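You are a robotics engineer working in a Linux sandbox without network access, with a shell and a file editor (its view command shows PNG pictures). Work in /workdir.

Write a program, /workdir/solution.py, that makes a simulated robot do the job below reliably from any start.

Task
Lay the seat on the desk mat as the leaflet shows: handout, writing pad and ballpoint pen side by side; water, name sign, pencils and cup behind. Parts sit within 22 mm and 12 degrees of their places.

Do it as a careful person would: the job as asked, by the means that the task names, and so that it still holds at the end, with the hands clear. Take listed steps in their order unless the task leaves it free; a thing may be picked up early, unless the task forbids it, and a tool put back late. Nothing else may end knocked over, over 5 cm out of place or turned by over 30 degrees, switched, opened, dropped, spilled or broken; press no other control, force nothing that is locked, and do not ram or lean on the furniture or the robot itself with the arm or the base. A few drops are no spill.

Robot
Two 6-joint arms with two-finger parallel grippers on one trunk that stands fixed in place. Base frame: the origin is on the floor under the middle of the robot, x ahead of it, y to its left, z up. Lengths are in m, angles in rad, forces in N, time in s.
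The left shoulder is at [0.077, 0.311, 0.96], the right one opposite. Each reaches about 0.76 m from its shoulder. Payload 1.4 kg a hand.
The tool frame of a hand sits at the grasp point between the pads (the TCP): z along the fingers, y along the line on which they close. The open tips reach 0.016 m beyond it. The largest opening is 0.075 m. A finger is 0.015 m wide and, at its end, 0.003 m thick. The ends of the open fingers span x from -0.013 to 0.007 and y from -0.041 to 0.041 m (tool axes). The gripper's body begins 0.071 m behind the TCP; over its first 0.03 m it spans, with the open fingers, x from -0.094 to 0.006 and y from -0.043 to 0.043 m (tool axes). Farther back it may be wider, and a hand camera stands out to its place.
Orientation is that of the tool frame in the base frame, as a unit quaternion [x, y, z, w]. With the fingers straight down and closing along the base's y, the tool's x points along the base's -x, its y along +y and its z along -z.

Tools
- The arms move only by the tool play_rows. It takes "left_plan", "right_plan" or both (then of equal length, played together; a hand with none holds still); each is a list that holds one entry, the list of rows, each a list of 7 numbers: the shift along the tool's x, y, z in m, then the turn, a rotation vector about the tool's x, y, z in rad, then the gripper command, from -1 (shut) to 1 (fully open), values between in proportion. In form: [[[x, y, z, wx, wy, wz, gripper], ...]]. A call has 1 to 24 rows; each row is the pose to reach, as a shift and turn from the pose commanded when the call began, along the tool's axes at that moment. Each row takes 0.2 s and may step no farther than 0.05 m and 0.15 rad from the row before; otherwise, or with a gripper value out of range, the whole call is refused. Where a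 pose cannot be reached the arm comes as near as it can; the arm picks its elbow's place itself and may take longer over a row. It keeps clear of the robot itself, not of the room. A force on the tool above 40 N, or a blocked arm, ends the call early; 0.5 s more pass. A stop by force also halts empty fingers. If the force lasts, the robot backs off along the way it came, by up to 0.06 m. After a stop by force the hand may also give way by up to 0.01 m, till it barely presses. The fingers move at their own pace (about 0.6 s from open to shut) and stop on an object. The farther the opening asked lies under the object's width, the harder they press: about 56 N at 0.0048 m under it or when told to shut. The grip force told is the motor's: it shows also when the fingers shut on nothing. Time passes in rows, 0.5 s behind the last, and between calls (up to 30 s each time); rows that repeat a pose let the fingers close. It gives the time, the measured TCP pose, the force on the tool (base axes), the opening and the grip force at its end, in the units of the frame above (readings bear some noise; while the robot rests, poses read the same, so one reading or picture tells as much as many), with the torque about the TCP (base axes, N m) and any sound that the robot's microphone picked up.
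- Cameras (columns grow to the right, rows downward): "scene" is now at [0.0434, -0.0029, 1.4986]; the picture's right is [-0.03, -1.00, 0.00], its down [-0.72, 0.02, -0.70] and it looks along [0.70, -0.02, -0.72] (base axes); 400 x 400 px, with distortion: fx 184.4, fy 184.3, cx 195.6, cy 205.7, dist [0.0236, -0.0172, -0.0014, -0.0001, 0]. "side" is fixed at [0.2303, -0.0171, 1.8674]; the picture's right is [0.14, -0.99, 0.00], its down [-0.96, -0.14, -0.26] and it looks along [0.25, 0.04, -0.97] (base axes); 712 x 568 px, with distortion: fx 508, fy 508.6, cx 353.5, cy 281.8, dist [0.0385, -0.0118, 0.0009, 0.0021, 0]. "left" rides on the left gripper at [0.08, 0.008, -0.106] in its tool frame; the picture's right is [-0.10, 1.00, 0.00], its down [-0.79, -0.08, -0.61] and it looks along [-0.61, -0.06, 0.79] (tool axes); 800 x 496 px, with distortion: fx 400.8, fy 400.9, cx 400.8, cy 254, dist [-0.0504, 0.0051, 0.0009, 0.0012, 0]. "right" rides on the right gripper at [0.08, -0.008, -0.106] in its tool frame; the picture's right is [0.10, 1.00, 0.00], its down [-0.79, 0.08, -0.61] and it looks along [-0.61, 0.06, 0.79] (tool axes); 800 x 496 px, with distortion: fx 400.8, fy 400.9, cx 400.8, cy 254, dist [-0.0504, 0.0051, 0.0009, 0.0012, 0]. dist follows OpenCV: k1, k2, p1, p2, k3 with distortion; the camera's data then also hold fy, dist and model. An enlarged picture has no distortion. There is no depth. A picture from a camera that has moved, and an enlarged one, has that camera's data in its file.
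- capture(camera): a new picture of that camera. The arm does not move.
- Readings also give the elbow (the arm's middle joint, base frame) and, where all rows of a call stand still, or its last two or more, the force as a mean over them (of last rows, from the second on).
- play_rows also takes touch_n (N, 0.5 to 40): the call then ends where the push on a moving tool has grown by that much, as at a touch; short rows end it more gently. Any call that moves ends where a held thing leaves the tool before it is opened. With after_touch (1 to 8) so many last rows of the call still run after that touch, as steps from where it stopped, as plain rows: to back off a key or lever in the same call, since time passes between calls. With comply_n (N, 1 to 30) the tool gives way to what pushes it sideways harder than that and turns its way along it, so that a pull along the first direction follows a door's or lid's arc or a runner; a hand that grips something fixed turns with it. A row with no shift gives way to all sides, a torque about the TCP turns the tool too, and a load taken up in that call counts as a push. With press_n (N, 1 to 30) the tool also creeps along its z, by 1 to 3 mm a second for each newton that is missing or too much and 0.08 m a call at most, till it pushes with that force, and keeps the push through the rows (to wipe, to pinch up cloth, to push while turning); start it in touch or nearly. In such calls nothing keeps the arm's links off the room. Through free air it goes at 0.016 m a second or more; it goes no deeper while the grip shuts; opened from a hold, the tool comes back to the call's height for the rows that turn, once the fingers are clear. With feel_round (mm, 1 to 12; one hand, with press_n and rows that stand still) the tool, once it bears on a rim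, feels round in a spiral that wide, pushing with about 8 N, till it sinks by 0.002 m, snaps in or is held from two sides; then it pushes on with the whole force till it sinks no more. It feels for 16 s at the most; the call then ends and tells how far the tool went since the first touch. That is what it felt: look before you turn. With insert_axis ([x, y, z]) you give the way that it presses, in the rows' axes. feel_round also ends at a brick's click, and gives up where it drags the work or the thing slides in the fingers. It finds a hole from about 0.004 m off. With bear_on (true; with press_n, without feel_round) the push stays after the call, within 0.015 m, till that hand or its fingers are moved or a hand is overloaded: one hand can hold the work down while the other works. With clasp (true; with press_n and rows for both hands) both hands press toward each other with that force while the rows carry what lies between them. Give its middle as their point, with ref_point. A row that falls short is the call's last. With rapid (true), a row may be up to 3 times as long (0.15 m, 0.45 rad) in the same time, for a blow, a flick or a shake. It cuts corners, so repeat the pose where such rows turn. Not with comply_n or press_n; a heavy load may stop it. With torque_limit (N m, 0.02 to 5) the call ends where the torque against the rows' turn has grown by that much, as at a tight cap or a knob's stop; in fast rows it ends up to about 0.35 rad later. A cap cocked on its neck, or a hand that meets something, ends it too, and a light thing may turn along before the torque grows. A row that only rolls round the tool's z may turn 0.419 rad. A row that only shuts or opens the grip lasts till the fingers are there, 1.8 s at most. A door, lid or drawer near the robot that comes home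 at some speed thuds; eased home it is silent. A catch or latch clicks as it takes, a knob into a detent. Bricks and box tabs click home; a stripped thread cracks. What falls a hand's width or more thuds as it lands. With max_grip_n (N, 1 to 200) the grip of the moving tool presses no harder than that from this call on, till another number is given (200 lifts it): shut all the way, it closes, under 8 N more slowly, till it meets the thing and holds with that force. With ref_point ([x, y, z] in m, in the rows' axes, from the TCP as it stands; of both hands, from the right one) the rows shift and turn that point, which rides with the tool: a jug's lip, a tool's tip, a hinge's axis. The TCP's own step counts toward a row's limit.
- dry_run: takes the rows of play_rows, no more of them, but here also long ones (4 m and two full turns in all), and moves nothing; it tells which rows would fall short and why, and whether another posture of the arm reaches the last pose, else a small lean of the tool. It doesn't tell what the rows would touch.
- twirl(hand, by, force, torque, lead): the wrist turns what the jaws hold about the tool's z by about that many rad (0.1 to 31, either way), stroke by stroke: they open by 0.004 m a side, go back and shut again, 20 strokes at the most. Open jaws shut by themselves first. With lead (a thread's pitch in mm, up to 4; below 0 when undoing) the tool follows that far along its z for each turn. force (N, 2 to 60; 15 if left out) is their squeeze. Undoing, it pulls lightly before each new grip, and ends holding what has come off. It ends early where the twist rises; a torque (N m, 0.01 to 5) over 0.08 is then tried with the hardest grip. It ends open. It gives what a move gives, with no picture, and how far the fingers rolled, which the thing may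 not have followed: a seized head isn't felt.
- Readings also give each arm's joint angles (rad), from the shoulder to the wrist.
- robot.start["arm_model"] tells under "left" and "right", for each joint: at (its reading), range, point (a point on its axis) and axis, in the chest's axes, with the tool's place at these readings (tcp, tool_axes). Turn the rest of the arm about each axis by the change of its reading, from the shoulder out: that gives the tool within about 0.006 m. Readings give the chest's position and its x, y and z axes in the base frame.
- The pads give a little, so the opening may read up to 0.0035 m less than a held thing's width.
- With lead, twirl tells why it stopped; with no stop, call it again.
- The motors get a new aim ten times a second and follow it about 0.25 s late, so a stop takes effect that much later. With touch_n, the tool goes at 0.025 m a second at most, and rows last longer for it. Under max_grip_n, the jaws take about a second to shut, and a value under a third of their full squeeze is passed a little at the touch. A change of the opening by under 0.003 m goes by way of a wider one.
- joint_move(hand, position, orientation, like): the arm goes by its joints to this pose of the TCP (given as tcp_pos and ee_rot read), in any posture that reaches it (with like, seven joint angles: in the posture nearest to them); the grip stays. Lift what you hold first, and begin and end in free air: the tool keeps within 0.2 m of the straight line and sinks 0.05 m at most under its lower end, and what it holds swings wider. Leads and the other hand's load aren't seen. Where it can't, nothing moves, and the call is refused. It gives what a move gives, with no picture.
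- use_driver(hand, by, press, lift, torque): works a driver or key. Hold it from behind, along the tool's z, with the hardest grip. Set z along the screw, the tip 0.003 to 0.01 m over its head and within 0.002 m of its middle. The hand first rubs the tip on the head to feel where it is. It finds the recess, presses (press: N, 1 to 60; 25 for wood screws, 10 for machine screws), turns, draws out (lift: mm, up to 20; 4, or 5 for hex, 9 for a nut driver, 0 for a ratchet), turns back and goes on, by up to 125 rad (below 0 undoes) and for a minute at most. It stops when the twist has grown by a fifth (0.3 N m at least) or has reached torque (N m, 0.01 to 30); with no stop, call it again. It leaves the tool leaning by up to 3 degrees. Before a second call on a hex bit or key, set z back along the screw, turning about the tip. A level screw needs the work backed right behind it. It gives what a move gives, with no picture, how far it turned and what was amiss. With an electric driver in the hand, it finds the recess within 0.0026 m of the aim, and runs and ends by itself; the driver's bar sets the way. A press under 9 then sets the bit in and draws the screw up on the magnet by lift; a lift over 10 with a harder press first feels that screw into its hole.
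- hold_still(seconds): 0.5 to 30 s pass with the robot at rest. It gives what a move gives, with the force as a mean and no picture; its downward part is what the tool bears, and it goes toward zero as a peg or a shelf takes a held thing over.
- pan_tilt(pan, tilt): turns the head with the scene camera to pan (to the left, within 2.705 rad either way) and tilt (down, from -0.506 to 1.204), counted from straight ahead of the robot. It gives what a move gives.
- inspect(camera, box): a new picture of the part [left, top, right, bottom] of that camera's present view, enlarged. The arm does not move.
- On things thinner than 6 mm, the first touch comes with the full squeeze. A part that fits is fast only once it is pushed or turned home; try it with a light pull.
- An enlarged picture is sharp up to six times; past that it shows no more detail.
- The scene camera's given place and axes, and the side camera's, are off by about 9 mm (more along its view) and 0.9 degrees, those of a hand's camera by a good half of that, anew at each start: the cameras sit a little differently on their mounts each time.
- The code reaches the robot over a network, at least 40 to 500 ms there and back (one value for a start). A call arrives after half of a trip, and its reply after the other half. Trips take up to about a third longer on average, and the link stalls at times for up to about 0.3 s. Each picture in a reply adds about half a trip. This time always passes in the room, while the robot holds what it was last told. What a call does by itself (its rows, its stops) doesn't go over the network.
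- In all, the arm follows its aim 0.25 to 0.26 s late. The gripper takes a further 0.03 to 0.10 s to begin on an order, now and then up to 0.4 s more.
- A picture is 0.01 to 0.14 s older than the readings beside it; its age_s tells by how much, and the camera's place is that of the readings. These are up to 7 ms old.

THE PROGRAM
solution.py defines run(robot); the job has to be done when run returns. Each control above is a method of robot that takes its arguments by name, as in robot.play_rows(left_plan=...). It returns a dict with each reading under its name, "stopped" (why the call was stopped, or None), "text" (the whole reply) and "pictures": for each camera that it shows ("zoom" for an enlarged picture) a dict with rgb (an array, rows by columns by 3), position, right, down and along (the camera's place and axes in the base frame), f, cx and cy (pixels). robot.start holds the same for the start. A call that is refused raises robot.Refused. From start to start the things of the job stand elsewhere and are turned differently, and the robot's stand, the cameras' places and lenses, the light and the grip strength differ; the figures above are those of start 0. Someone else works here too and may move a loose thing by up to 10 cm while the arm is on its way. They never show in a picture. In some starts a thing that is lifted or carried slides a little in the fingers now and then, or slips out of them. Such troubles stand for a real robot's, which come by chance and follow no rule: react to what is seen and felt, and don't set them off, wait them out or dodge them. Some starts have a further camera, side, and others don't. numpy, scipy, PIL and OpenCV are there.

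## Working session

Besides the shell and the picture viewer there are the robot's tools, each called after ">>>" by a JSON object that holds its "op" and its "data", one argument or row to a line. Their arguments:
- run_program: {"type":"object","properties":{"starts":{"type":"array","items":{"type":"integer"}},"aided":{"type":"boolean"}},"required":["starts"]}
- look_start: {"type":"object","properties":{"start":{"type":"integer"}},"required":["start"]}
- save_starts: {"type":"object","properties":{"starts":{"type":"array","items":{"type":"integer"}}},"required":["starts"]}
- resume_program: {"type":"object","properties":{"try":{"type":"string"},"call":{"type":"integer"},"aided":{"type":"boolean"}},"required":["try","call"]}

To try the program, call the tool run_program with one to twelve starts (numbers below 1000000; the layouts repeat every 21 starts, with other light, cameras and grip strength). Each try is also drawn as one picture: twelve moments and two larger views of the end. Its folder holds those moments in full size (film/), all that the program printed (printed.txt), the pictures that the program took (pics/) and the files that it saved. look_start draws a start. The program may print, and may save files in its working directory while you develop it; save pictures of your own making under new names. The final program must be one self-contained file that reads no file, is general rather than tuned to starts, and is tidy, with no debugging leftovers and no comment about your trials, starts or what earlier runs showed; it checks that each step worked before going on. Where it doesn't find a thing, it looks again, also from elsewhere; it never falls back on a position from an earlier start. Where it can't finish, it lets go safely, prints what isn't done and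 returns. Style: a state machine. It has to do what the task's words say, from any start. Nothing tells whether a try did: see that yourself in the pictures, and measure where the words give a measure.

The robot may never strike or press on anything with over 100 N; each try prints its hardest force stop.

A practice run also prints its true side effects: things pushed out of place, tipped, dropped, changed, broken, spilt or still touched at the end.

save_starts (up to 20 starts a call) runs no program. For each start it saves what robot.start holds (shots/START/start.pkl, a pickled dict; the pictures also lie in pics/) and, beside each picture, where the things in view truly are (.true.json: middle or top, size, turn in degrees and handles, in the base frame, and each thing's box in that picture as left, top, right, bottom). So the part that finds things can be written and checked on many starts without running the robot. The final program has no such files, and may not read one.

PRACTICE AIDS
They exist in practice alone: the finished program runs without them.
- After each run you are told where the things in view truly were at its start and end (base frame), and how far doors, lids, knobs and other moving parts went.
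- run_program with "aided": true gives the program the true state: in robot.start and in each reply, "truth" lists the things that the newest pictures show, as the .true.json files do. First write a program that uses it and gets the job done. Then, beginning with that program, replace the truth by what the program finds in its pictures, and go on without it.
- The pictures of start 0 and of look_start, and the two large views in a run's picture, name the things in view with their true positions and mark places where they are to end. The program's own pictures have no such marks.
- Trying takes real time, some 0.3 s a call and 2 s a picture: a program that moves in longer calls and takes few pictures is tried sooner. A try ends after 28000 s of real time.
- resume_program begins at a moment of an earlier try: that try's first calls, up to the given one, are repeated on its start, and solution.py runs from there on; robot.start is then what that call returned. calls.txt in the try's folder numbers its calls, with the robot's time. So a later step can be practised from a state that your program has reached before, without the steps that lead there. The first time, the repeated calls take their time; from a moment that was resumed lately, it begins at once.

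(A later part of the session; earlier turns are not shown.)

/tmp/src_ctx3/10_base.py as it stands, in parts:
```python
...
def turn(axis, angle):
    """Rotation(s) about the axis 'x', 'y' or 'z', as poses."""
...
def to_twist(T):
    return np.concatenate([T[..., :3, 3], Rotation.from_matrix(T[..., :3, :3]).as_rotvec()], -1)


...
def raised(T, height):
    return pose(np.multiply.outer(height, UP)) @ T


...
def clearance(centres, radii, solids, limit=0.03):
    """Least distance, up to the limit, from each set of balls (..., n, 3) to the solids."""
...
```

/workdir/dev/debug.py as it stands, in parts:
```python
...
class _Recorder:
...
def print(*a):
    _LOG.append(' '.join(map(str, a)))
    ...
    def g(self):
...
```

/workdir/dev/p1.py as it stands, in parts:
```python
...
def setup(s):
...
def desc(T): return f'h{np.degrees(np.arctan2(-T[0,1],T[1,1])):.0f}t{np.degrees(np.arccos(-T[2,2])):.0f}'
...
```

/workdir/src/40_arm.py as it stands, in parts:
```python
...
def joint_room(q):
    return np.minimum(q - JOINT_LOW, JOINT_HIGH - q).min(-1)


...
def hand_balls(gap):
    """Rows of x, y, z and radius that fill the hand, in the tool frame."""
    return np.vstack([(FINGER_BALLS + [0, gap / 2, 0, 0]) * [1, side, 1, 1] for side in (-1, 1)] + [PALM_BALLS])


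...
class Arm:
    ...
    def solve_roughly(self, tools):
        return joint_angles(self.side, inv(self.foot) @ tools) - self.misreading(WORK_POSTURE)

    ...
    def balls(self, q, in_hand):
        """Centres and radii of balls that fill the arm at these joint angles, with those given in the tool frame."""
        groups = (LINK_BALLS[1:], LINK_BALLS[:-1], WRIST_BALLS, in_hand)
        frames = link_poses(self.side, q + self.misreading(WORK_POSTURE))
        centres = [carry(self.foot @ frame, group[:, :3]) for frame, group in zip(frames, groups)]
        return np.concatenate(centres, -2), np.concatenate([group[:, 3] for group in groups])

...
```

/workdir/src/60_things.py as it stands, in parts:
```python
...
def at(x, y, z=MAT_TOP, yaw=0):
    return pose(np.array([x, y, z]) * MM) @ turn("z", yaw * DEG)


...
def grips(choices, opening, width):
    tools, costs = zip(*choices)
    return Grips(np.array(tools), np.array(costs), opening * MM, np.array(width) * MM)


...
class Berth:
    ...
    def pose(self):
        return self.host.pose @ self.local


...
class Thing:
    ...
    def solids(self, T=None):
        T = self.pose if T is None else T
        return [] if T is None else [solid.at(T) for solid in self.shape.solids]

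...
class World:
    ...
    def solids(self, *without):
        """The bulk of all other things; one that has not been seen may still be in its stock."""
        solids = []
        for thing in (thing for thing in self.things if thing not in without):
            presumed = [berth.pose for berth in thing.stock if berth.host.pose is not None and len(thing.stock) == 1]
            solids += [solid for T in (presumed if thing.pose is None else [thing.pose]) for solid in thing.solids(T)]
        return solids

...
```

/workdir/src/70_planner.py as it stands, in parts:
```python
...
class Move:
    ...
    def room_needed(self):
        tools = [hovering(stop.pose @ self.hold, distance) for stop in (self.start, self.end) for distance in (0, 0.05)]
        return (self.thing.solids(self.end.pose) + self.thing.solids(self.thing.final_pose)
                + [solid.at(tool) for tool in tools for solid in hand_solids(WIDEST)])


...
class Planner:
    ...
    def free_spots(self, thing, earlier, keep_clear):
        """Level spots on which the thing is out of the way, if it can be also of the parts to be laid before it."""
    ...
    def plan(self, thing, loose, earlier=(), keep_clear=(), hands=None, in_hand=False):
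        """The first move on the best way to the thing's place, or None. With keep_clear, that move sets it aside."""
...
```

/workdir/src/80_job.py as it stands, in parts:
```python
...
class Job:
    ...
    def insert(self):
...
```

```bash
                               [part for part in loose if part is not thing])
            search.check(0)
            return np.min(search.table[0] - BLOCKER_COST * search.checked[0][1].sum(1))

        thing = move.thing
        if move.end.kind is Kind.ASIDE or thing.is_sheet:
            return []
        near = [other for other in loose if other is not thing and norm(other.middle - thing.final_pose[:3, 3]) < 0.25]
        before = [ease(other) for other in near]
        thing.pose = thing.final_pose
        after = [ease(other) for other in near]
        thing.pose = move.start.pose
        return [other for other, now, then in zip(near, before, after) if then > now + 1.5]

    def next_step(self, to_do):
        """The next Move or Push toward laying the first of the parts. It may be one that gets another out of the way."""
        thing, keep_clear, parts = to_do[0], [], self.world.parts
        loose = [part for part in to_do if part.pose is not None and not part.berth]
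        if thing.shape is FOOT and self.world.riders(thing):
            push = thing.is_within(*ROUGHLY) and self.squaring_push(thing)
            if push or thing.is_within(*WELL):
                return push
        while True:
            blockers, room = self.world.riders(thing), thing.solids() + thing.solids(thing.final_pose)
            if not blockers:
                move = self.plan(thing, loose, [part for part in parts[:parts.index(thing)] if part in to_do], keep_clear)
                if not move:
                    return self.turning_push(thing)
                blockers, room = move.blockers or self.shut_in(move, loose), move.room_needed()
                if not blockers:
                    return move
            loose = [part for part in loose if part is not thing]
            thing, keep_clear = blockers[0], keep_clear + room

    def best_push(self, thing, opening, choices):
        """The cheapest of the pushes (start, end, cost) that an arm can make, or None."""
        starts, ends, costs = map(np.array, zip(*choices))
        table = []
        for arm in self.arms:
            before, after = self.obstacles(arm), self.obstacles(arm, thing, *self.world.riders(thing))
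            stations = (raised(starts, 0.04), before), (starts, before), ((starts + ends) / 2, after), (ends, after)
            table.append(costs + np.max([self.pose_costs(arm, tools, opening, solids) for tools, solids in stations], 0))
        side, k = np.unravel_index(np.argmin(table), np.shape(table))
        return Push(thing, self.arms[side], opening, starts[k], ends[k]) if np.isfinite(table[side][k]) else None

    def squaring_push(self, foot):
        """Both open fingertips push the foot, with the plate in it, forward and square."""
        slack = 0.045 * abs(np.tan(yaw_of(foot.pose) - yaw_of(foot.place)))
        face = foot.pose[:3, 3] * [1, 1, 0] - [FOOT.corners[:, 1].max(), 0, 0]
        way = max(foot.place[0, 3] - foot.pose[0, 3], 1.5 * slack)
        tools = [(grip(-7, MAT_TOP + low, 0, tilt), low / 4) for low in (3, 5.5, 8) for tilt in range(38, 57, 2)]
        return self.best_push(foot, WIDEST, [(pose(face - [slack + 7 * MM, 0, 0]) @ tool, pose(face + [way - short * MM, 0, 0]) @ tool,
                                              cost + short / 3) for tool, cost in tools for short in (0, 3, 6)]
                              ) if foot.pose[0, 3] + way < foot.place[0, 3] + 8 * MM else None

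    def turning_push(self, thing):
        """Shut fingers sweep round the near end of a long thing that lies too far and too crosswise for any grip."""
        if thing.shape not in (FOOT, BLOCK, PEN, PENCIL) or thing.berth:
            return None
        size = np.ptp(thing.shape.corners, axis=0)
        corners = carry(thing.pose, thing.shape.corners)
        choices = []
        for half_turn, skew in itertools.product(HALF_TURNS, np.r_[-60:-15:5, 20:65:5] * DEG):
            side, frame = np.sign(skew), turn("z", yaw_of(thing.pose, size.argmax()) + half_turn + skew)
            corner = corners[np.argmax(side * corners @ frame[:3, 1])] * [1, 1, 0]
            chord = carry(frame @ turn("z", -skew / 2), (0, -side * (0.012 + 0.6 * size.max() * abs(skew)), 0))
            floor = self.world.heights(corner + np.outer([-0.3, 0, 0.5, 1], chord)).max()
            for lean, tilt in itertools.product((0, 8, 16), range(20, 61, 4)):
                start = (pose(corner + floor * UP) @ frame @ at(0, 10 * side, 0)
                         @ leaning(np.eye(4), size.min() * UP, side * lean * DEG) @ grip(2, 1.5 + size.min() / MM / 6, 0, tilt))
                choices.append((start, pose(chord) @ start, 4 * abs(abs(skew) - 35 * DEG) + lean / 16))
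        return self.best_push(thing, 0.0, choices)

''')
sub('70','floors = [solid for solid in solids if solid.high[2] < 0.0105]','floors = [solid for solid in solids if solid.high[2] < FLOOR_TOP]')
sub('70','MOVE_COST, BLOCKER_COST = 4.0, 7.0\n','''MOVE_COST, BLOCKER_COST = 4.0, 7.0
FLOOR_TOP = 10.5 * MM
SQUARELY, WELL, ROUGHLY = (10 * MM, 5 * DEG), (19 * MM, 9.5 * DEG), (42 * MM, 22 * DEG)
''')
sub('70','''    def route(self, arm, goal, in_hand, solids):
        """Joint angles to pass through, the last being the goal."""''','''    def route(self, arm, goal, in_hand, solids, laden):
        """Joint angles to pass through, the last being the goal. A laden hand keeps over the table."""''')
sub('70','''            nodes = np.vstack([ends, nodes[free(nodes)]])''','''            nodes = np.vstack([ends, nodes[free(nodes) & (arm.tool_at(nodes)[:, 0, 3] > (TABLE.low[0] + 0.06 if laden else -1))]])''')
cut('70','    def watching_posts','        hidden = ','''    def watching_posts(self, arm, thing, berth):
        """Two postures, as far round from each other as can be, from which the arm sees the thing go into the berth."""
        mouth = carry(berth.pose, berth.depth * UP)
        q, eyes = self.viewpoints(arm, mouth, (0.2, 0.45), 0.03, 19 * DEG)
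        points = mouth + grid([-0.008, 0.008], [-0.008, 0, 0.008], [0.002, 0.04])
        solids = [solid.at(np.eye(4), 3 * MM) for solid in self.obstacles(arm, thing, berth.host)]
''')
sub('70','cost = 3 * hidden +','cost = 5 * hidden +')
sub('70','outline = carry(flat, self.thing.shape.edge)','outline = carry(flat, np.vstack([self.thing.shape.edge, self.thing.shape.spot]))')
sub('70','''        blocked[live] = gaps < 2 * MM
''','''        if stop.berth and stop.kind is not Kind.HERE:
            eyes = carry(raised(tools[live], stop.berth.depth), arm.mount[:3, 3])
            for solid in planner.world.solids(self.thing, stop.berth.host):
                cost = cost + 2 * solid.at(np.eye(4), 6 * MM).hides(eyes, carry(stop.pose, (stop.berth.depth + 0.01) * UP))
        blocked[live] = gaps < 2 * MM
''')
sub('70','''        unfinished = np.where(self.is_place, 0, 100 if self.aside or self.in_hand else np.inf)
''','''        ends = {Kind.PLACE: 0, Kind.ASIDE: 100 if self.aside or self.in_hand else np.inf, Kind.AIR: 120 if self.in_hand else np.inf}
        unfinished = np.array([ends.get(stop.kind, np.inf) for stop in self.stops])
''')
sub('70','(0.22 if len(self.spins) > 2 else 2)','(0.22 if self.thing.is_round else 2)')
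E
cat > src/80_job.py <<'E'
# ---------------------------------------------------------------- the job

HEAD_POSES = [(0.0, 1.05), (0.12, 0.95), (-0.12, 1.15)]
SEARCH_POINTS = grid([-0.08, 0.12], [-0.55, -0.3, 0.0, 0.3], [0.0])
MOST_ATTEMPTS, MOST_SETBACKS = 9, 25
SLIDE = np.array([0.012, 0, 0.012, 0, 0.2, 0])      # how far a thing may have slid in the fingers
BEARING = 3.5 * MM                                  # a lag that only contact explains


class State(Enum):
    SET_UP = auto()
    CALIBRATE = auto()
    LOOK = auto()
    SEARCH = auto()
    CHOOSE = auto()
    PICK = auto()
    CARRY = auto()
    SET_DOWN = auto()
    LAY = auto()
    INSERT = auto()
    HAND_OVER = auto()
    PUSH = auto()
    WITHDRAW = auto()
    RECOVER = auto()
    REDIRECT = auto()
    GIVE_UP = auto()
    DONE = auto()


def tour(postures, start, count):
    """So many postures that differ as much as can be, each followed by the nearest."""
    chosen = [0][:len(postures)]
    while 0 < len(chosen) < count:
        chosen.append(norm(postures[:, None] - postures[chosen]).min(1).argmax())
    while chosen:
        start = postures[chosen.pop(np.abs(postures[chosen] - start).max(1).argmin())]
        yield start


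class Job:
    """The state machine: each state is a method that returns the next one."""

    def __init__(self, robot):
        self.arms = [Arm(robot, name) for name in ("left", "right")]
        self.eyes, self.world = Eyes(robot, self.arms), World()
        self.planner = self.step = None
        self.unseen, self.wanted, self.held, self.calibrated = [], [], [], []

    def run(self):
        state, setbacks = State.SET_UP, 0
        while state is not State.DONE:
            try:
                state = getattr(self, state.name.lower())()
            except Setback as setback:
                print(f"{state.name}: {setback}")
                setbacks += 1
                if state in (State.SET_UP, State.GIVE_UP):
                    state = State.DONE
                else:
                    state = State.RECOVER if setbacks < MOST_SETBACKS else State.GIVE_UP
        undone = [part.name for part in self.world.parts if not self.is_laid(part)]
        print(f"Not done: {', '.join(undone)}." if undone else "The seat is laid.")

    # ---- what the states share

    def is_laid(self, part, limits=WELL):
        if part.pose is None or part in self.unseen or any(move.thing is part for move in self.held):
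            return False
        return part.berth in part.seats if part.seats else part.berth is None and part.is_within(*limits)

    def is_ready(self, part):
        """Whether the job can go on past this part. The foot may stand roughly until the plate is in it."""
        if part.shape is FOOT and part.set_down:
            return self.is_laid(part, SQUARELY if self.world.riders(part) else ROUGHLY)
        return self.is_laid(part, WELL if part.set_down or part.is_sheet else SQUARELY)

    def to_do(self):
        parts = []
        for part in self.world.parts:
            has_host = all(seat.host in parts or self.is_ready(seat.host) for seat in part.seats)
            if has_host and part.attempts < MOST_ATTEMPTS and not self.is_ready(part):
                parts.append(part)
        return parts

    def other(self, arm):
        return self.arms[arm is self.arms[0]]

    def free_arms(self):
        return [arm for arm in self.arms if all(move.arm is not arm for move in self.held)]

    def travel(self, arm, goal):
        """Take the arm, with what it holds, to these joint angles."""
        balls, carried = hand_balls(max(arm.opening, arm.gap)), []
        for move in (move for move in self.held if move.arm is arm):
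            carried.append(move.thing)
            balls = np.vstack([balls, np.insert(carry(inv(move.hold), move.thing.shape.cloud), 3, 0, axis=1)])
        if np.abs(goal - arm.aim).max() > 0.02:
            route = self.planner.route(arm, goal, balls, self.planner.obstacles(arm, *carried), bool(carried))
            arm.follow(route, 0.7 if carried else 1)
        shift, angle = apart(arm.tool, arm.tool_at(arm.aim))
        if not carried and (shift > 5 * MM or angle > 1.5 * DEG):
            arm.anchor()

    def sight(self, thing, view):
        """Fit the thing in a view whose camera may be some millimetres off."""
        frame = pose(thing.middle, view.camera[:3, :3])
        return fit_shape(thing.shape, thing.pose, [view], self.world.solids(thing), frame,
                         (0.012, 0.012, 0, 0, 0, 0), np.repeat([1 * MM, 0.006], 3))

    def approach(self, arm, thing, hover):
        """Go near the thing, see that it is still there, and return by how much the hand finds it shifted."""
        self.travel(arm, arm.solve(hover))
        fit = self.sight(thing, self.eyes.hand_view(arm))
        if fit.edges >= 0.5:
            return fit.pose @ inv(thing.pose)
        if not thing.berth and fit.seen > 0.15 and fit.colour < 0.7:
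            raise Setback(f"the {thing.name} is no longer where it was")
        return np.eye(4)

    def fit_held(self, move, views, search, sigma):
        """Find the held thing in the views, and from that how it sits in the fingers."""
        thing, tool = move.thing, move.arm.tool
        thing.pose = tool @ inv(move.hold)
        firm, slid = (fit_shape(thing.shape, thing.pose, views, self.world.solids(thing), tool, reach, sigma)
                      for reach in (np.zeros(6), search))
        fit = slid if slid.quality > firm.quality + 0.08 else firm
        if fit.quality > World.FOUND:
            thing.pose, move.hold = fit.pose, inv(fit.pose) @ tool
        return fit.quality > World.FOUND

    def line_up(self, move, posts):
        """See the held thing together with its host from all sides, and return by how much it was misjudged."""
        arm, watcher, host = move.arm, self.other(move.arm), move.end.berth.host
        expected = move.thing.pose = arm.tool @ inv(move.hold)
        views = [self.eyes.hand_view(arm), self.eyes.scene_view(carry(move.end.pose, move.thing.shape.cloud))]
        for q in posts:
            watcher.opening = 0.0
            self.travel(watcher, q)
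            views.append(self.eyes.hand_view(watcher, expected[:3, 3]))
        fits = [self.sight(host, view) for view in views]
        for view, fit in zip(views, fits):
            view.camera = host.pose @ inv(fit.pose) @ view.camera
        views = [view for view, fit in zip(views, fits) if fit.quality > World.FOUND and fit.seen > 0.25]
        if not views:
            raise Setback(f"the {host.name} is no longer where it was")
        if not self.fit_held(move, views, SLIDE + [0, 4 * MM, 0, 0, 0, 0], np.repeat([2 * MM, 0.02], 3)):
            raise Setback(f"the {move.thing.name} is not to be seen over the {host.name}")
        return apart(expected, move.thing.pose)[0]

    def enter(self, move):
        """Feel the held thing into the berth's mouth and let it down. Tell whether it went in."""
        arm = move.arm
        for _ in range(3):
            arm.move(move.over_mouth(3 * MM), pace=0.1)
            arm.move(move.over_mouth(-7 * MM), pace=0.04)
            if arm.lag < BEARING:
                arm.move(move.over_mouth(2.5 * MM - move.end.berth.depth), pace=0.06)
                if arm.lag < 1.5 * BEARING:
                    return True
        return False

    def let_go(self, move):
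        move.arm.open(move.release)
        self.held.remove(move)
        move.arm.move(hovering(move.arm.tool))

    def leave(self, move, T):
        """Note that the thing is left at this pose."""
        move.thing.pose, move.thing.berth, move.thing.set_down = T, move.end.berth, move.end.kind is Kind.PLACE

    # ---- the states

    def set_up(self):
        for arm in self.arms:
            arm.follow([REST])
            arm.anchor()
        if not any(self.eyes.find_mat(pan, tilt) for pan, tilt in HEAD_POSES):
            raise Setback("the desk mat is not in sight")
        self.planner = Planner(self.world, self.arms, self.eyes.stand)
        self.unseen = self.world.survey(self.eyes.scene_view())
        return State.CALIBRATE

    def calibrate(self):
        arm = self.arms[len(self.calibrated)]
        calibration = self.eyes.calibrations[arm]
        arm.open(WIDEST)
        fingertips = self.eyes.capture(arm.name)
        postures, _ = self.planner.viewpoints(arm, np.zeros(3), (0.3, 0.48), 0.19, 10 * DEG)
        for q in tour(postures, arm.q, 9):
            arm.opening = 0.0
            self.travel(arm, q)
            arm.rest()
            calibration.sight_mat(self.eyes.capture(arm.name), self.world.solids())
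            if calibration.sightings and not calibration.sight_fingertips(fingertips):
                arm.open(WIDEST, rows=5)
                fingertips = self.eyes.capture(arm.name)
        if not calibration.is_sound():
            raise Setback(f"the {arm.name} hand's pictures of the mat do not agree")
        self.calibrated.append(arm)
        return State.WITHDRAW

    def look(self):
        self.unseen = self.world.survey(self.eyes.scene_view(), [move.thing for move in self.held])
        return State.REDIRECT if self.held else State.CHOOSE

    def search(self):
        """Look for the wanted things with the hands' cameras: where they were, then all over the table."""
        for thing in self.wanted:
            thing.attempts += 1
        for point in [thing.middle for thing in self.wanted if thing.pose is not None] + list(SEARCH_POINTS):
            arm = min(self.arms, key=lambda arm: norm(arm.foot[:3, 3] - point))
            postures, eyes = self.planner.viewpoints(arm, point, (0.25, 0.4), 0.17, 15 * DEG)
            if len(postures):
                self.travel(self.other(arm), REST)
                arm.opening = 0.0
                self.travel(arm, postures[np.argmax(unit(eyes[:12] - point)[:, 2])])
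                view = self.eyes.hand_view(arm)
                self.unseen = [thing for thing in self.unseen if self.world.find(thing, view).quality <= World.FOUND]
            if not set(self.wanted) & set(self.unseen):
                break
        for thing in set(self.wanted) & set(self.unseen):
            thing.attempts += MOST_ATTEMPTS // 2
        for arm in self.arms:
            self.travel(arm, REST)
        return State.CHOOSE

    def choose(self):
        to_do = self.to_do()
        if not to_do:
            return State.DONE
        self.wanted = [thing for thing in self.unseen if thing is to_do[0] or (thing.pose is None and not thing.attempts)]
        if self.wanted:
            return State.SEARCH
        self.step = self.planner.next_step(to_do)
        if not self.step or self.step.thing.attempts > MOST_ATTEMPTS:
            to_do[0].attempts += MOST_ATTEMPTS // 2
            return State.LOOK
        self.step.thing.attempts += 1
        return State.PUSH if isinstance(self.step, Push) else State.PICK

    def pick(self):
        move = self.step
        arm, thing = move.arm, move.thing
        arm.opening = move.grips.opening
        tool = self.approach(arm, thing, hovering(thing.pose @ move.hold)) @ thing.pose @ move.hold
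        arm.move(hovering(tool, 0.035))
        arm.move(tool, pace=0.15)
        if arm.lag < 1.5 * BEARING:
            arm.shut(thing.squeeze, thing.least_gap)
        if not move.is_gripped():
            arm.open(move.grips.opening)
            arm.move(hovering(tool))
            raise Setback(f"the fingers missed the {thing.name}")
        self.held.append(move)
        for giver in self.held[:-1]:
            self.let_go(giver)
            self.travel(giver.arm, REST)
        thing.berth = None
        arm.move(raised(tool, move.start.lift), pace=0.25)
        return State.CARRY

    def carry(self):
        move = self.step
        arm, thing = move.arm, move.thing
        lift = 0 if move.end.kind is Kind.AIR else move.end.lift
        self.travel(arm, arm.solve(raised(move.end.pose @ move.hold, lift)))
        if not move.is_gripped():
            raise Setback(f"the {thing.name} has left the fingers")
        if move.end.berth:
            return State.INSERT
        if thing.is_sheet or thing.shape is PLATE:
            view = self.eyes.scene_view(carry(arm.tool @ inv(move.hold), thing.shape.cloud))
        else:
            view = self.eyes.hand_view(arm)
        self.fit_held(move, [view], SLIDE, (2 * MM, 0.3 * MM, 2 * MM, 0.005, 0.05, 0.005))
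        if move.end.kind is Kind.AIR:
            return State.HAND_OVER
        return State.LAY if thing.is_sheet else State.SET_DOWN

    def set_down(self):
        move = self.step
        tool = move.end.pose @ move.hold
        move.arm.move(raised(tool, 10 * MM))
        move.arm.move(raised(tool, -0.5 * MM), pace=0.08)
        self.leave(move, self.world.rested(move.thing, move.end.pose))
        self.let_go(move)
        return State.WITHDRAW

    def lay(self):
        move = self.step
        arm, tool = move.arm, move.end.pose @ move.hold
        arm.move(raised(tool, 8 * MM))
        arm.move(raised(tool, -MM), pace=0.1)
        arm.open(WIDEST, rows=8)
        self.held.remove(move)
        self.leave(move, tipped_up(move.end.pose, -LAY_ANGLE))
        for T in shedding(move.end.pose, tool):
            arm.move(T, pace=0.2)
        arm.move(raised(arm.tool, 0.04))
        return State.WITHDRAW

    def insert(self):
        move = self.step
        move.arm.move(move.over_mouth(12 * MM), pace=0.2)
        posts = [] if move.thing.shape is PLATE else self.planner.watching_posts(self.other(move.arm), move.thing, move.end.berth)
        for _ in range(5):
            if self.line_up(move, posts) < 4 * MM and self.enter(move):
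                self.leave(move, move.end.pose)
                self.let_go(move)
                return State.WITHDRAW
            move.arm.move(move.over_mouth(6 * MM), pace=0.1)
            posts.reverse()
        raise Setback(f"the {move.thing.name} does not go into the {move.end.berth.host.name}")

    def hand_over(self):
        giver = self.step
        self.step = self.planner.plan(giver.thing, [], keep_clear=giver.keep_clear,
                                      hands=[(self.other(giver.arm), giver.grips)])
        if not self.step:
            raise Setback(f"the other hand cannot take the {giver.thing.name}")
        return State.PICK

    def push(self):
        push = self.step
        arm, thing = push.arm, push.thing
        arm.opening = push.opening
        start, end = self.approach(arm, thing, raised(push.start, 0.04)) @ np.array([push.start, push.end])
        arm.move(raised(start, 0.03), start, pace=0.15)
        if arm.lag > BEARING:
            raise Setback(f"the fingers came down on something beside the {thing.name}")
        arm.move(end, pace=0.08)
        shift = (end - start)[:3, 3]
        back = pose(-8 * MM * unit(shift))
        arm.move(back @ end, hovering(back @ end), pace=0.25)
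        for part in (thing, *self.world.riders(thing)):
            part.pose = pose(0.4 * shift) @ part.pose
        return State.WITHDRAW

    def withdraw(self):
        for arm in self.free_arms():
            self.travel(arm, REST)
        return State.LOOK if len(self.calibrated) == len(self.arms) else State.CALIBRATE

    def recover(self):
        """Find out what is still held, and lift the hands clear of whatever may have fallen."""
        for arm in self.arms:
            arm.rest()
        self.held = [move for move in self.held if move.is_gripped()]
        for giver in self.held[:-1]:
            self.let_go(giver)
        for arm in self.arms:
            if arm.tool[2, 3] < 0.16:
                arm.move(raised(arm.tool, 0.05), pace=0.25)
            arm.anchor()
        for move in self.held:
            move.thing.pose, move.thing.berth = move.arm.tool @ inv(move.hold), None
        return State.WITHDRAW

    def redirect(self):
        """Choose anew where the held thing goes: aside, if its host has been moved."""
        move = self.held[0]
        thing = move.thing
        thing.attempts += 1
        astray = [seat.host for seat in thing.seats if not seat.host.is_within(*(ROUGHLY if thing.shape is PLATE else WELL))]
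        keep_clear = [*move.keep_clear, *(solid for host in astray for solid in host.solids(host.place))]
        as_held = replace(move.grips, tools=move.hold[None], costs=np.zeros(1))
        self.step = self.planner.plan(thing, [], keep_clear=keep_clear, hands=[(move.arm, as_held)], in_hand=True)
        if not self.step or thing.attempts > MOST_ATTEMPTS:
            return State.GIVE_UP
        self.held = [self.step]
        return State.CARRY

    def give_up(self):
        """Let down what is held till it nearly touches, let go of it, and take the arms away."""
        for move in list(self.held):
            arm, drops = move.arm, np.arange(0, 0.3, 3 * MM)
            balls = np.vstack([hand_balls(move.release), np.insert(carry(inv(move.hold), move.thing.shape.cloud), 3, 0, axis=1)])
            gaps = clearance(carry(raised(arm.tool, -drops), balls[:, :3]), balls[:, 3], self.planner.obstacles(arm, move.thing))
            arm.move(raised(arm.tool, -drops[np.argmax(gaps < 3 * MM)]), pace=0.2)
            self.unseen.append(move.thing)
            self.let_go(move)
        self.withdraw()
        return State.DONE


def run(robot):
    Job(robot).run()
E
python - <<'E'
import sys; sys.path.insert(0,'dev'); from ed import *
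sub('50','''        self.stand = self.overview = self.table_colour = None
''','''        self.stand = self.overview = self.table_colour = None
        self.calibrations = {}
''')
sub('50','''            arm.foot = self.stand @ arm.foot_on_robot
''','''            arm.foot = self.stand @ arm.foot_on_robot
            self.calibrations[arm] = Calibration(arm)
''')
sub('50','''        self.mount_weight, self.sightings = np.eye(6) / 0.006, []
''','''        self.mount_weight, self.sightings, self.knows_fingertips = np.eye(6) / 0.006, [], False
''')
cut('50','    def sight_fingertips','    def sight_mat','''    def sight_fingertips(self, picture):
        """Fix the camera on the hand from a picture of the open fingers, and tell whether that is done."""
        if not self.knows_fingertips:
            view = View(picture, self.mount, self.arm.table_colour)
            fit = fit_shape(fingertip_shape(), np.eye(4), [view], [], view.camera, [0.018] * 3 + [0] * 3, [0.006] * 6)
            if fit.edges > 0.8:
                self.mount, self.knows_fingertips = inv(fit.pose) @ view.camera, True
                self.mount_weight = whitener(fit.information + np.eye(6) / 0.008 ** 2, 1e-4, 1e-4)
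                self.update()
        return self.knows_fingertips

''')
sub('50','''        return np.sum(norm(self.misses(scaled)[1:]) < 7)''','''        return np.sum(norm(self.misses(scaled)[1:]) < 7)

    def is_sound(self):
        return self.knows_fingertips and self.update() >= 6''')
sub('dev/debug.py',"m = self.move; x = ''","m = self.step; x = ''\n        if name == 'push': x = f'{m.thing.name} {m.arm.name} {_desc(m.start)} {(m.start[:3,3]*1e3).round()}>{(m.end[:3,3]*1e3).round()} from {_mm(m.thing.pose)}'\n        if name == 'carry': x = f'gap {m.arm.gap*1e3:.1f}'\n        if name == 'search': x = ' '.join(t.name for t in self.wanted)")
sub('dev/debug.py',"if name == 'choose': x = ' '.join('unseen:' + t.name for t in self.unseen)","if name == 'choose':\n            x = ' '.join('unseen:' + t.name for t in self.unseen)\n            if isinstance(m, Move) and m.thing.pose is not None: x += f' off {((m.thing.middle - carry(tipped_up(m.end.pose, -LAY_ANGLE) if m.thing.is_sheet else m.end.pose, m.thing.shape.middle)) * 1e3).round()} {bool(m.thing.berth)}'")
sub('dev/debug.py',"== 'calibrate'","== 'is_sound'")
sub('dev/debug.py',"_update = Calibration.update","""_lag = Arm.lag.fget
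def _l(self):
    print('   lag', _tb.extract_stack(limit=2)[0].name, ((self.tool - self.tool_at(self.aim))[:3, 3] * 1e3).round(1)); return _lag(self)
Arm.lag = property(_l)
_update = Calibration.update""")
cut('dev/p1.py',"if __name__=='__main__':",None,'''def play(W,arms,P,tag):
    todo=list(W.parts); out=f'== {tag} '; t0=time.time(); foot=W.parts[3]
    for it in range(40):
        if not todo: break
        mv=P.next_step(todo); t=mv.thing if mv else todo[0]; n=NM.get(t.name,t.name)
        if not mv:
            out+=f'**{n} FAIL** '; t.pose=t.final_pose; t.berth=t.seats[0] if t.seats else None; todo.remove(t); continue
        if isinstance(mv,Push):
            out+=f'PUSH {n}:{mv.arm.name[0].upper()} {desc(mv.start)} | '
            if mv.opening: W.parts[4].pose=W.parts[4].final_pose; t.pose=t.place; todo.remove(t)
            else: t.pose=W.rested(t,pose(t.pose[:3,3]+.3*(mv.end-mv.start)[:3,3])@turn('z',np.arctan2(-mv.start[0,1],mv.start[1,1])))
            continue
        a=mv.arm; A,B=mv.start.pose@mv.hold,mv.end.pose@mv.hold
        try:
            k=len(P.route(a,a.solve(hovering(A)),hand_balls(mv.grips.opening),P.obstacles(a),False)); a.q=a.solve(raised(A,mv.start.lift))
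            k=len(P.route(a,a.solve(raised(B,mv.end.lift)),np.vstack([hand_balls(mv.grips.width[1]),np.c_[carry(inv(mv.hold),t.shape.cloud),np.zeros(len(t.shape.cloud))]]),P.obstacles(a,t),True))
        except Setback: k='NOROUTE'
        a.q=REST.copy(); t.pose,t.berth=mv.end.pose,mv.end.berth; lean=np.degrees(np.arccos(min(1,t.pose[2,2])))
        if t.is_sheet: t.pose=tipped_up(t.pose,-LAY_ANGLE)
        if t is foot: t.pose=W.rested(t,t.pose@at(0,-11*np.sin(lean*DEG),0))
        w=((t.pose[:2,3]-(t.place[:2,3] if mv.end.kind is Kind.PLACE and not t.seats else 0))*1e3).round().astype(int)
        out+=f'{n}:{a.name[0].upper()}'+(f' {desc(A)}>{desc(B)}' if os.environ.get('V') else '')+('' if mv.end.kind is Kind.PLACE else ' '+mv.end.kind.name)+(f' {w[0]},{w[1]}' if w.any() and not t.berth else '')+(f' y{np.degrees(yaw_of(t.pose))%180-90:.0f}' if n=='foot' and mv.end.kind is Kind.PLACE else '')+(f' lean{lean:.0f}' if n in('foot','plate') and lean>1 else '')+(f' {k}' if k=='NOROUTE' else '')+' | '
        if mv.end.kind is Kind.PLACE:
            todo.remove(t)
            if n=='plate' and not foot.is_within(*SQUARELY): todo.insert(0,foot)
    return out+f'{round(time.time()-t0)} s'
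if __name__=='__main__':
  for s in map(int,sys.argv[1:]):
    W,arms,P,m=setup(s); print(play(W,arms,P,f'{s} {m[:2]}'),flush=True)
''')
E
cat > dev/pall.sh <<'E'
cd /workdir; export OMP_NUM_THREADS=1; python dev/p1.py 0 1 2 3 4 5 6 7 8 9 > /tmp/pa.txt 2>&1 & python dev/p1.py 10 11 12 13 14 15 16 17 18 19 > /tmp/pb.txt 2>&1; wait; cat /tmp/pa.txt /tmp/pb.txt
E
dev/build.sh && sh dev/pall.sh
```

```text
== 0 [0.56 0.08] foot:L ASIDE 52,286 | holder:R ASIDE -110,-600 | handout:R | block:L ASIDE -108,90 | pad:R | pen:L | foot:L -25,0 y10 lean13 | plate:R AIR -125,-115 | plate:L lean6 | PUSH foot:L h-0t38 | bottle:R ASIDE 108,-120 | bottle:L | block:R 0,-5 | pencil:R | pencil2:R | holder:R -5,-5 | cup:L | 9 s
== 1 [0.46 0.03] holder:R ASIDE 40,-600 | handout:R | block:L ASIDE -61,329 | pad:R | pen:L | foot:L -4,0 y-2 | bottle:R ASIDE -110,-540 | plate:R lean6 | bottle:R | block:L ASIDE -54,-60 | block:R | pencil:R | pencil2:R | holder:R | cup:R | 12 s
== 2 [ 0.56 -0.03] foot:R ASIDE -20,-570 | holder:R ASIDE -110,-600 | handout:R | pad:R | pen:L ASIDE -122,-12 | pen:R | holder:R ASIDE 40,-510 | foot:R -25,0 y-10 lean13 | plate:R lean6 | PUSH foot:L h-0t46 | bottle:R | block:R -5,-5 | pencil:R | pencil2:R | holder:R ASIDE -80,-540 | holder:R 0,-5 | cup:R | 10 s
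== 3 [0.51 0.03] foot:R ASIDE -20,-570 | handout:R | pad:R 0,5 | cup:L ASIDE -81,90 | pen:L 0,5 | foot:R -15,1 y-6 lean18 | plate:R lean6 | **foot FAIL** bottle:L | block:L 0,-5 | pencil:R | pencil2:R | **holder FAIL** cup:R | 8 s
== 4 [ 0.41 -0.08] handout:R | pad:R | pen:L ASIDE -115,155 | pen:R | holder:R ASIDE -20,-600 | foot:L y-2 | plate:R | bottle:R | block:R | pencil:R | pencil2:R | holder:R | cup:R | 13 s
== 5 [ 0.51 -0.03] foot:R ASIDE -20,-570 | handout:R | block:R ASIDE -140,-510 | pad:R | **pen FAIL** foot:R -13,1 y-6 lean13 | plate:R lean3 | PUSH foot:L h-0t44 | bottle:R -13,-5 | block:R -5,-5 | pencil:R | pencil2:R | holder:L ASIDE -81,120 | holder:R | cup:R | 8 s
== 6 [ 0.51 -0.03] foot:R ASIDE -80,-570 | holder:R ASIDE 40,-540 | handout:R | bottle:R ASIDE -140,-600 | pad:R -13,0 | cup:L ASIDE -54,90 | pen:L -5,5 | foot:R -9,0 y-6 lean13 | plate:R lean6 | **foot FAIL** bottle:R | block:R -5,-5 | pencil:R | pencil2:R | holder:R ASIDE -80,-540 | holder:R | cup:R | 11 s
== 7 [0.46 0.08] holder:R ASIDE -80,-540 | handout:R | pad:R | pen:L | foot:L y2 | plate:R AIR -95,-35 | plate:L | bottle:R ASIDE 7,-628 | bottle:R | block:R -5,0 | pencil:L | pencil2:L | holder:R | cup:L | 6 s
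== 8 [0.46 0.12] holder:R ASIDE 40,-570 | handout:R | foot:L ASIDE 108,120 | pad:R | pen:L | foot:L y2 | plate:R AIR -95,-85 | plate:L lean3 | bottle:R ASIDE 108,-120 | bottle:L | block:R ASIDE -80,-570 | block:R 0,-5 | pencil:L | pencil2:L | holder:R | cup:L | 6 s
== 9 [ 0.56 -0.08] holder:R ASIDE -110,-540 | handout:R | pad:R 0,5 | pen:L ASIDE -104,-10 | block:R ASIDE 40,-510 | pen:R -5,0 | PUSH foot:L h11t50 | foot:L -23,-1 y10 lean18 | plate:R AIR -125,35 | plate:L lean3 | PUSH foot:R h-0t46 | bottle:R | block:R 0,-5 | pencil:R | pencil2:R | holder:R -9,-5 | cup:R | 8 s
== 10 [0.56 0.08] holder:R ASIDE 10,-570 | handout:R | pad:R | pen:L | PUSH foot:L h-46t54 | foot:L -29,-1 y10 lean13 | plate:R AIR -125,-115 | plate:L lean6 | PUSH foot:L h-0t44 | bottle:L | block:R 0,-5 | pencil:R | pencil2:L | holder:R -5,-5 | cup:L | 6 s
== 11 [0.51 0.08] holder:R ASIDE -110,-570 | handout:R 0,-5 | pad:R | pen:L 0,5 | foot:L -8,0 y4 lean7 | plate:R AIR -75,-35 | plate:L lean6 | bottle:R ASIDE 108,-90 | bottle:L | block:R ASIDE 10,-600 | block:R -5,-5 | pencil:R | pencil2:R | holder:R | cup:L | 6 s
== 12 [0.46 0.08] holder:R ASIDE 40,-570 | handout:R | pad:R | pen:L | foot:L y2 | plate:R AIR -95,-35 | plate:L | bottle:R ASIDE -80,-570 | bottle:R | block:L -5,-5 | pencil:L | pencil2:L | holder:R | cup:L | 7 s
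== 13 [ 0.46 -0.03] foot:R ASIDE -80,-570 | handout:R | pad:R | pen:L ASIDE -125,-30 | pen:R | holder:L ASIDE -27,-30 | foot:R -3,0 y-2 lean7 | plate:R lean3 | bottle:R | block:R -5,0 | pencil:R | pencil2:R | holder:R | cup:R | 16 s
== 14 [0.51 0.03] holder:R ASIDE -110,-570 | handout:R | pad:R | bottle:R ASIDE 10,-570 | cup:L ASIDE -54,-60 | pen:L | PUSH foot:L h41t40 | foot:L -15,1 y-6 lean18 | plate:R lean6 | PUSH foot:L h-0t44 | bottle:R | cup:R ASIDE 40,-570 | block:R -5,-5 | pencil:R | pencil2:R | holder:R | cup:R | 12 s
== 15 [ 0.41 -0.03] foot:R ASIDE -20,-570 | handout:R | bottle:R ASIDE -140,-600 | block:R ASIDE 40,-510 | pad:R | pen:L 0,5 | foot:R y0 | plate:R | bottle:R | block:R | pencil:R | pencil2:R | holder:R ASIDE -80,-540 | holder:R | cup:R | 9 s
== 16 [ 0.46 -0.03] foot:L ASIDE 92,300 | handout:R | pad:R | pen:L 0,5 | foot:L -7,0 y-0 lean7 | plate:R AIR -95,65 | plate:L | holder:L ASIDE 0,90 | bottle:L | block:R -5,0 | pencil:R | pencil2:R | holder:R | cup:R | 11 s
== 17 [0.51 0.03] foot:L ASIDE -2,276 | handout:R | pad:R | pen:L | foot:L -17,0 y4 lean18 | holder:L ASIDE -27,-60 | plate:R AIR -75,15 | plate:L lean3 | PUSH foot:L h-0t44 | bottle:L | block:R -5,-5 | pencil:R | pencil2:R | holder:R | cup:R | 22 s
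== 18 [0.51 0.03] foot:L ASIDE 98,290 | holder:R ASIDE -80,-600 | handout:R | pad:R -9,0 | pen:L 0,5 | foot:L -13,0 y-6 lean13 | bottle:R ASIDE 10,-510 | plate:R lean6 | PUSH foot:L h-0t44 | bottle:R | block:R -5,-5 | pencil:R | pencil2:R | holder:R | cup:R | 8 s
== 19 [ 0.46 -0.03] foot:R ASIDE -80,-570 | holder:L ASIDE 75,320 | handout:R | pad:R | cup:R ASIDE 40,-600 | pen:L | foot:R y-2 lean7 | plate:R lean3 | bottle:R | block:R | pencil:R | pencil2:R | holder:L ASIDE -85,313 | holder:R | cup:R | 9 s
```

```bash
cd /workdir && cat > /tmp/o.py <<'E'
import sys; sys.path.insert(0,'/workdir/dev')
from p1 import *
def why(P,W,t,arm,g):
    holds=(turn('z',np.array(t.spins))[:,None]@g.tools).reshape(-1,4,4); tools=t.pose@holds; q=arm.solve_roughly(tools); ok=joint_room(q)>.03
    names=['table','mat','leaflet','back','chair']+[x.name for x in W.things if x is not t]; groups=[[s] for s in P.room[:5]]+[x.solids() for x in W.things if x is not t]
    for T,qq in list(zip(tools[ok],q[ok]))[:14]:
        c,r=arm.balls(qq,hand_balls(g.opening)); print(' ',arm.name,desc(T),round(joint_room(qq),2),round(joint_room(arm.solve_roughly(raised(T,.03))),2),{n:round(1e3*float(clearance(c,r,s))) for n,s in zip(names,groups) if clearance(c,r,s)<.004})
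W,arms,P,m=setup(3); t=W.parts[9]; print(to_twist(t.pose))
for a in arms: why(P,W,t,a,t.grips[0])
W,arms,P,m=setup(5); t=W.parts[2]; why(P,W,t,arms[0],t.grips[0])
for k in (0,1): W.parts[k].pose=W.parts[k].place; W.parts[k].berth=None
W.parts[3].pose=at(-20,-570,0,60); W.parts[6].pose=at(-140,-510,0)
loose=[p for p in W.parts[2:] if not p.berth]; mv=P.plan(t,loose); print(mv and (mv.end.kind,to_twist(mv.end.pose),[b.name for b in mv.blockers]))
if mv: 
    b=mv.blockers[0]; print(len(P.free_spots(b,[],mv.room_needed()))); m2=P.plan(b,loose,[],mv.room_needed()); print(m2 and (m2.end.kind,to_twist(m2.end.pose),[b.name for b in m2.blockers]))
E
python /tmp/o.py
```

```text
[ 0.17  0.04  0.   -0.09  0.04 -2.22]
  left h1t10 0.27 0.2 {'chair': -17}
  left h1t15 0.53 0.48 {'chair': -15}
  left h1t20 0.72 0.68 {'chair': -14}
  left h1t25 0.89 0.85 {'chair': -12, 'cup': -3}
  left h1t30 1.03 1.0 {'chair': -6, 'cup': -4}
  left h1t35 1.16 1.13 {'chair': -5, 'cup': -4}
  left h1t40 1.07 1.09 {'chair': -5, 'cup': -3}
  left h1t45 0.96 0.98 {'chair': -5, 'cup': -2}
  left h1t50 0.87 0.88 {'chair': -5, 'cup': -1}
  left h1t55 0.79 0.79 {'chair': -5, 'serving board': 1, 'cup': 1}
  left h1t10 0.11 -0.01 {'chair': -17}
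  left h1t15 0.42 0.37 {'chair': -16}
  left h1t20 0.64 0.59 {'chair': -14}
  left h1t25 0.82 0.78 {'chair': -13, 'cup': 2}
None
```

```bash
cd /workdir && wc -l src/*.py
```

```text
   152 src/10_base.py
   100 src/20_shapes.py
   301 src/30_vision.py
   194 src/40_arm.py
   129 src/50_eyes.py
   278 src/60_things.py
   478 src/70_planner.py
   387 src/80_job.py
  2019 total
```

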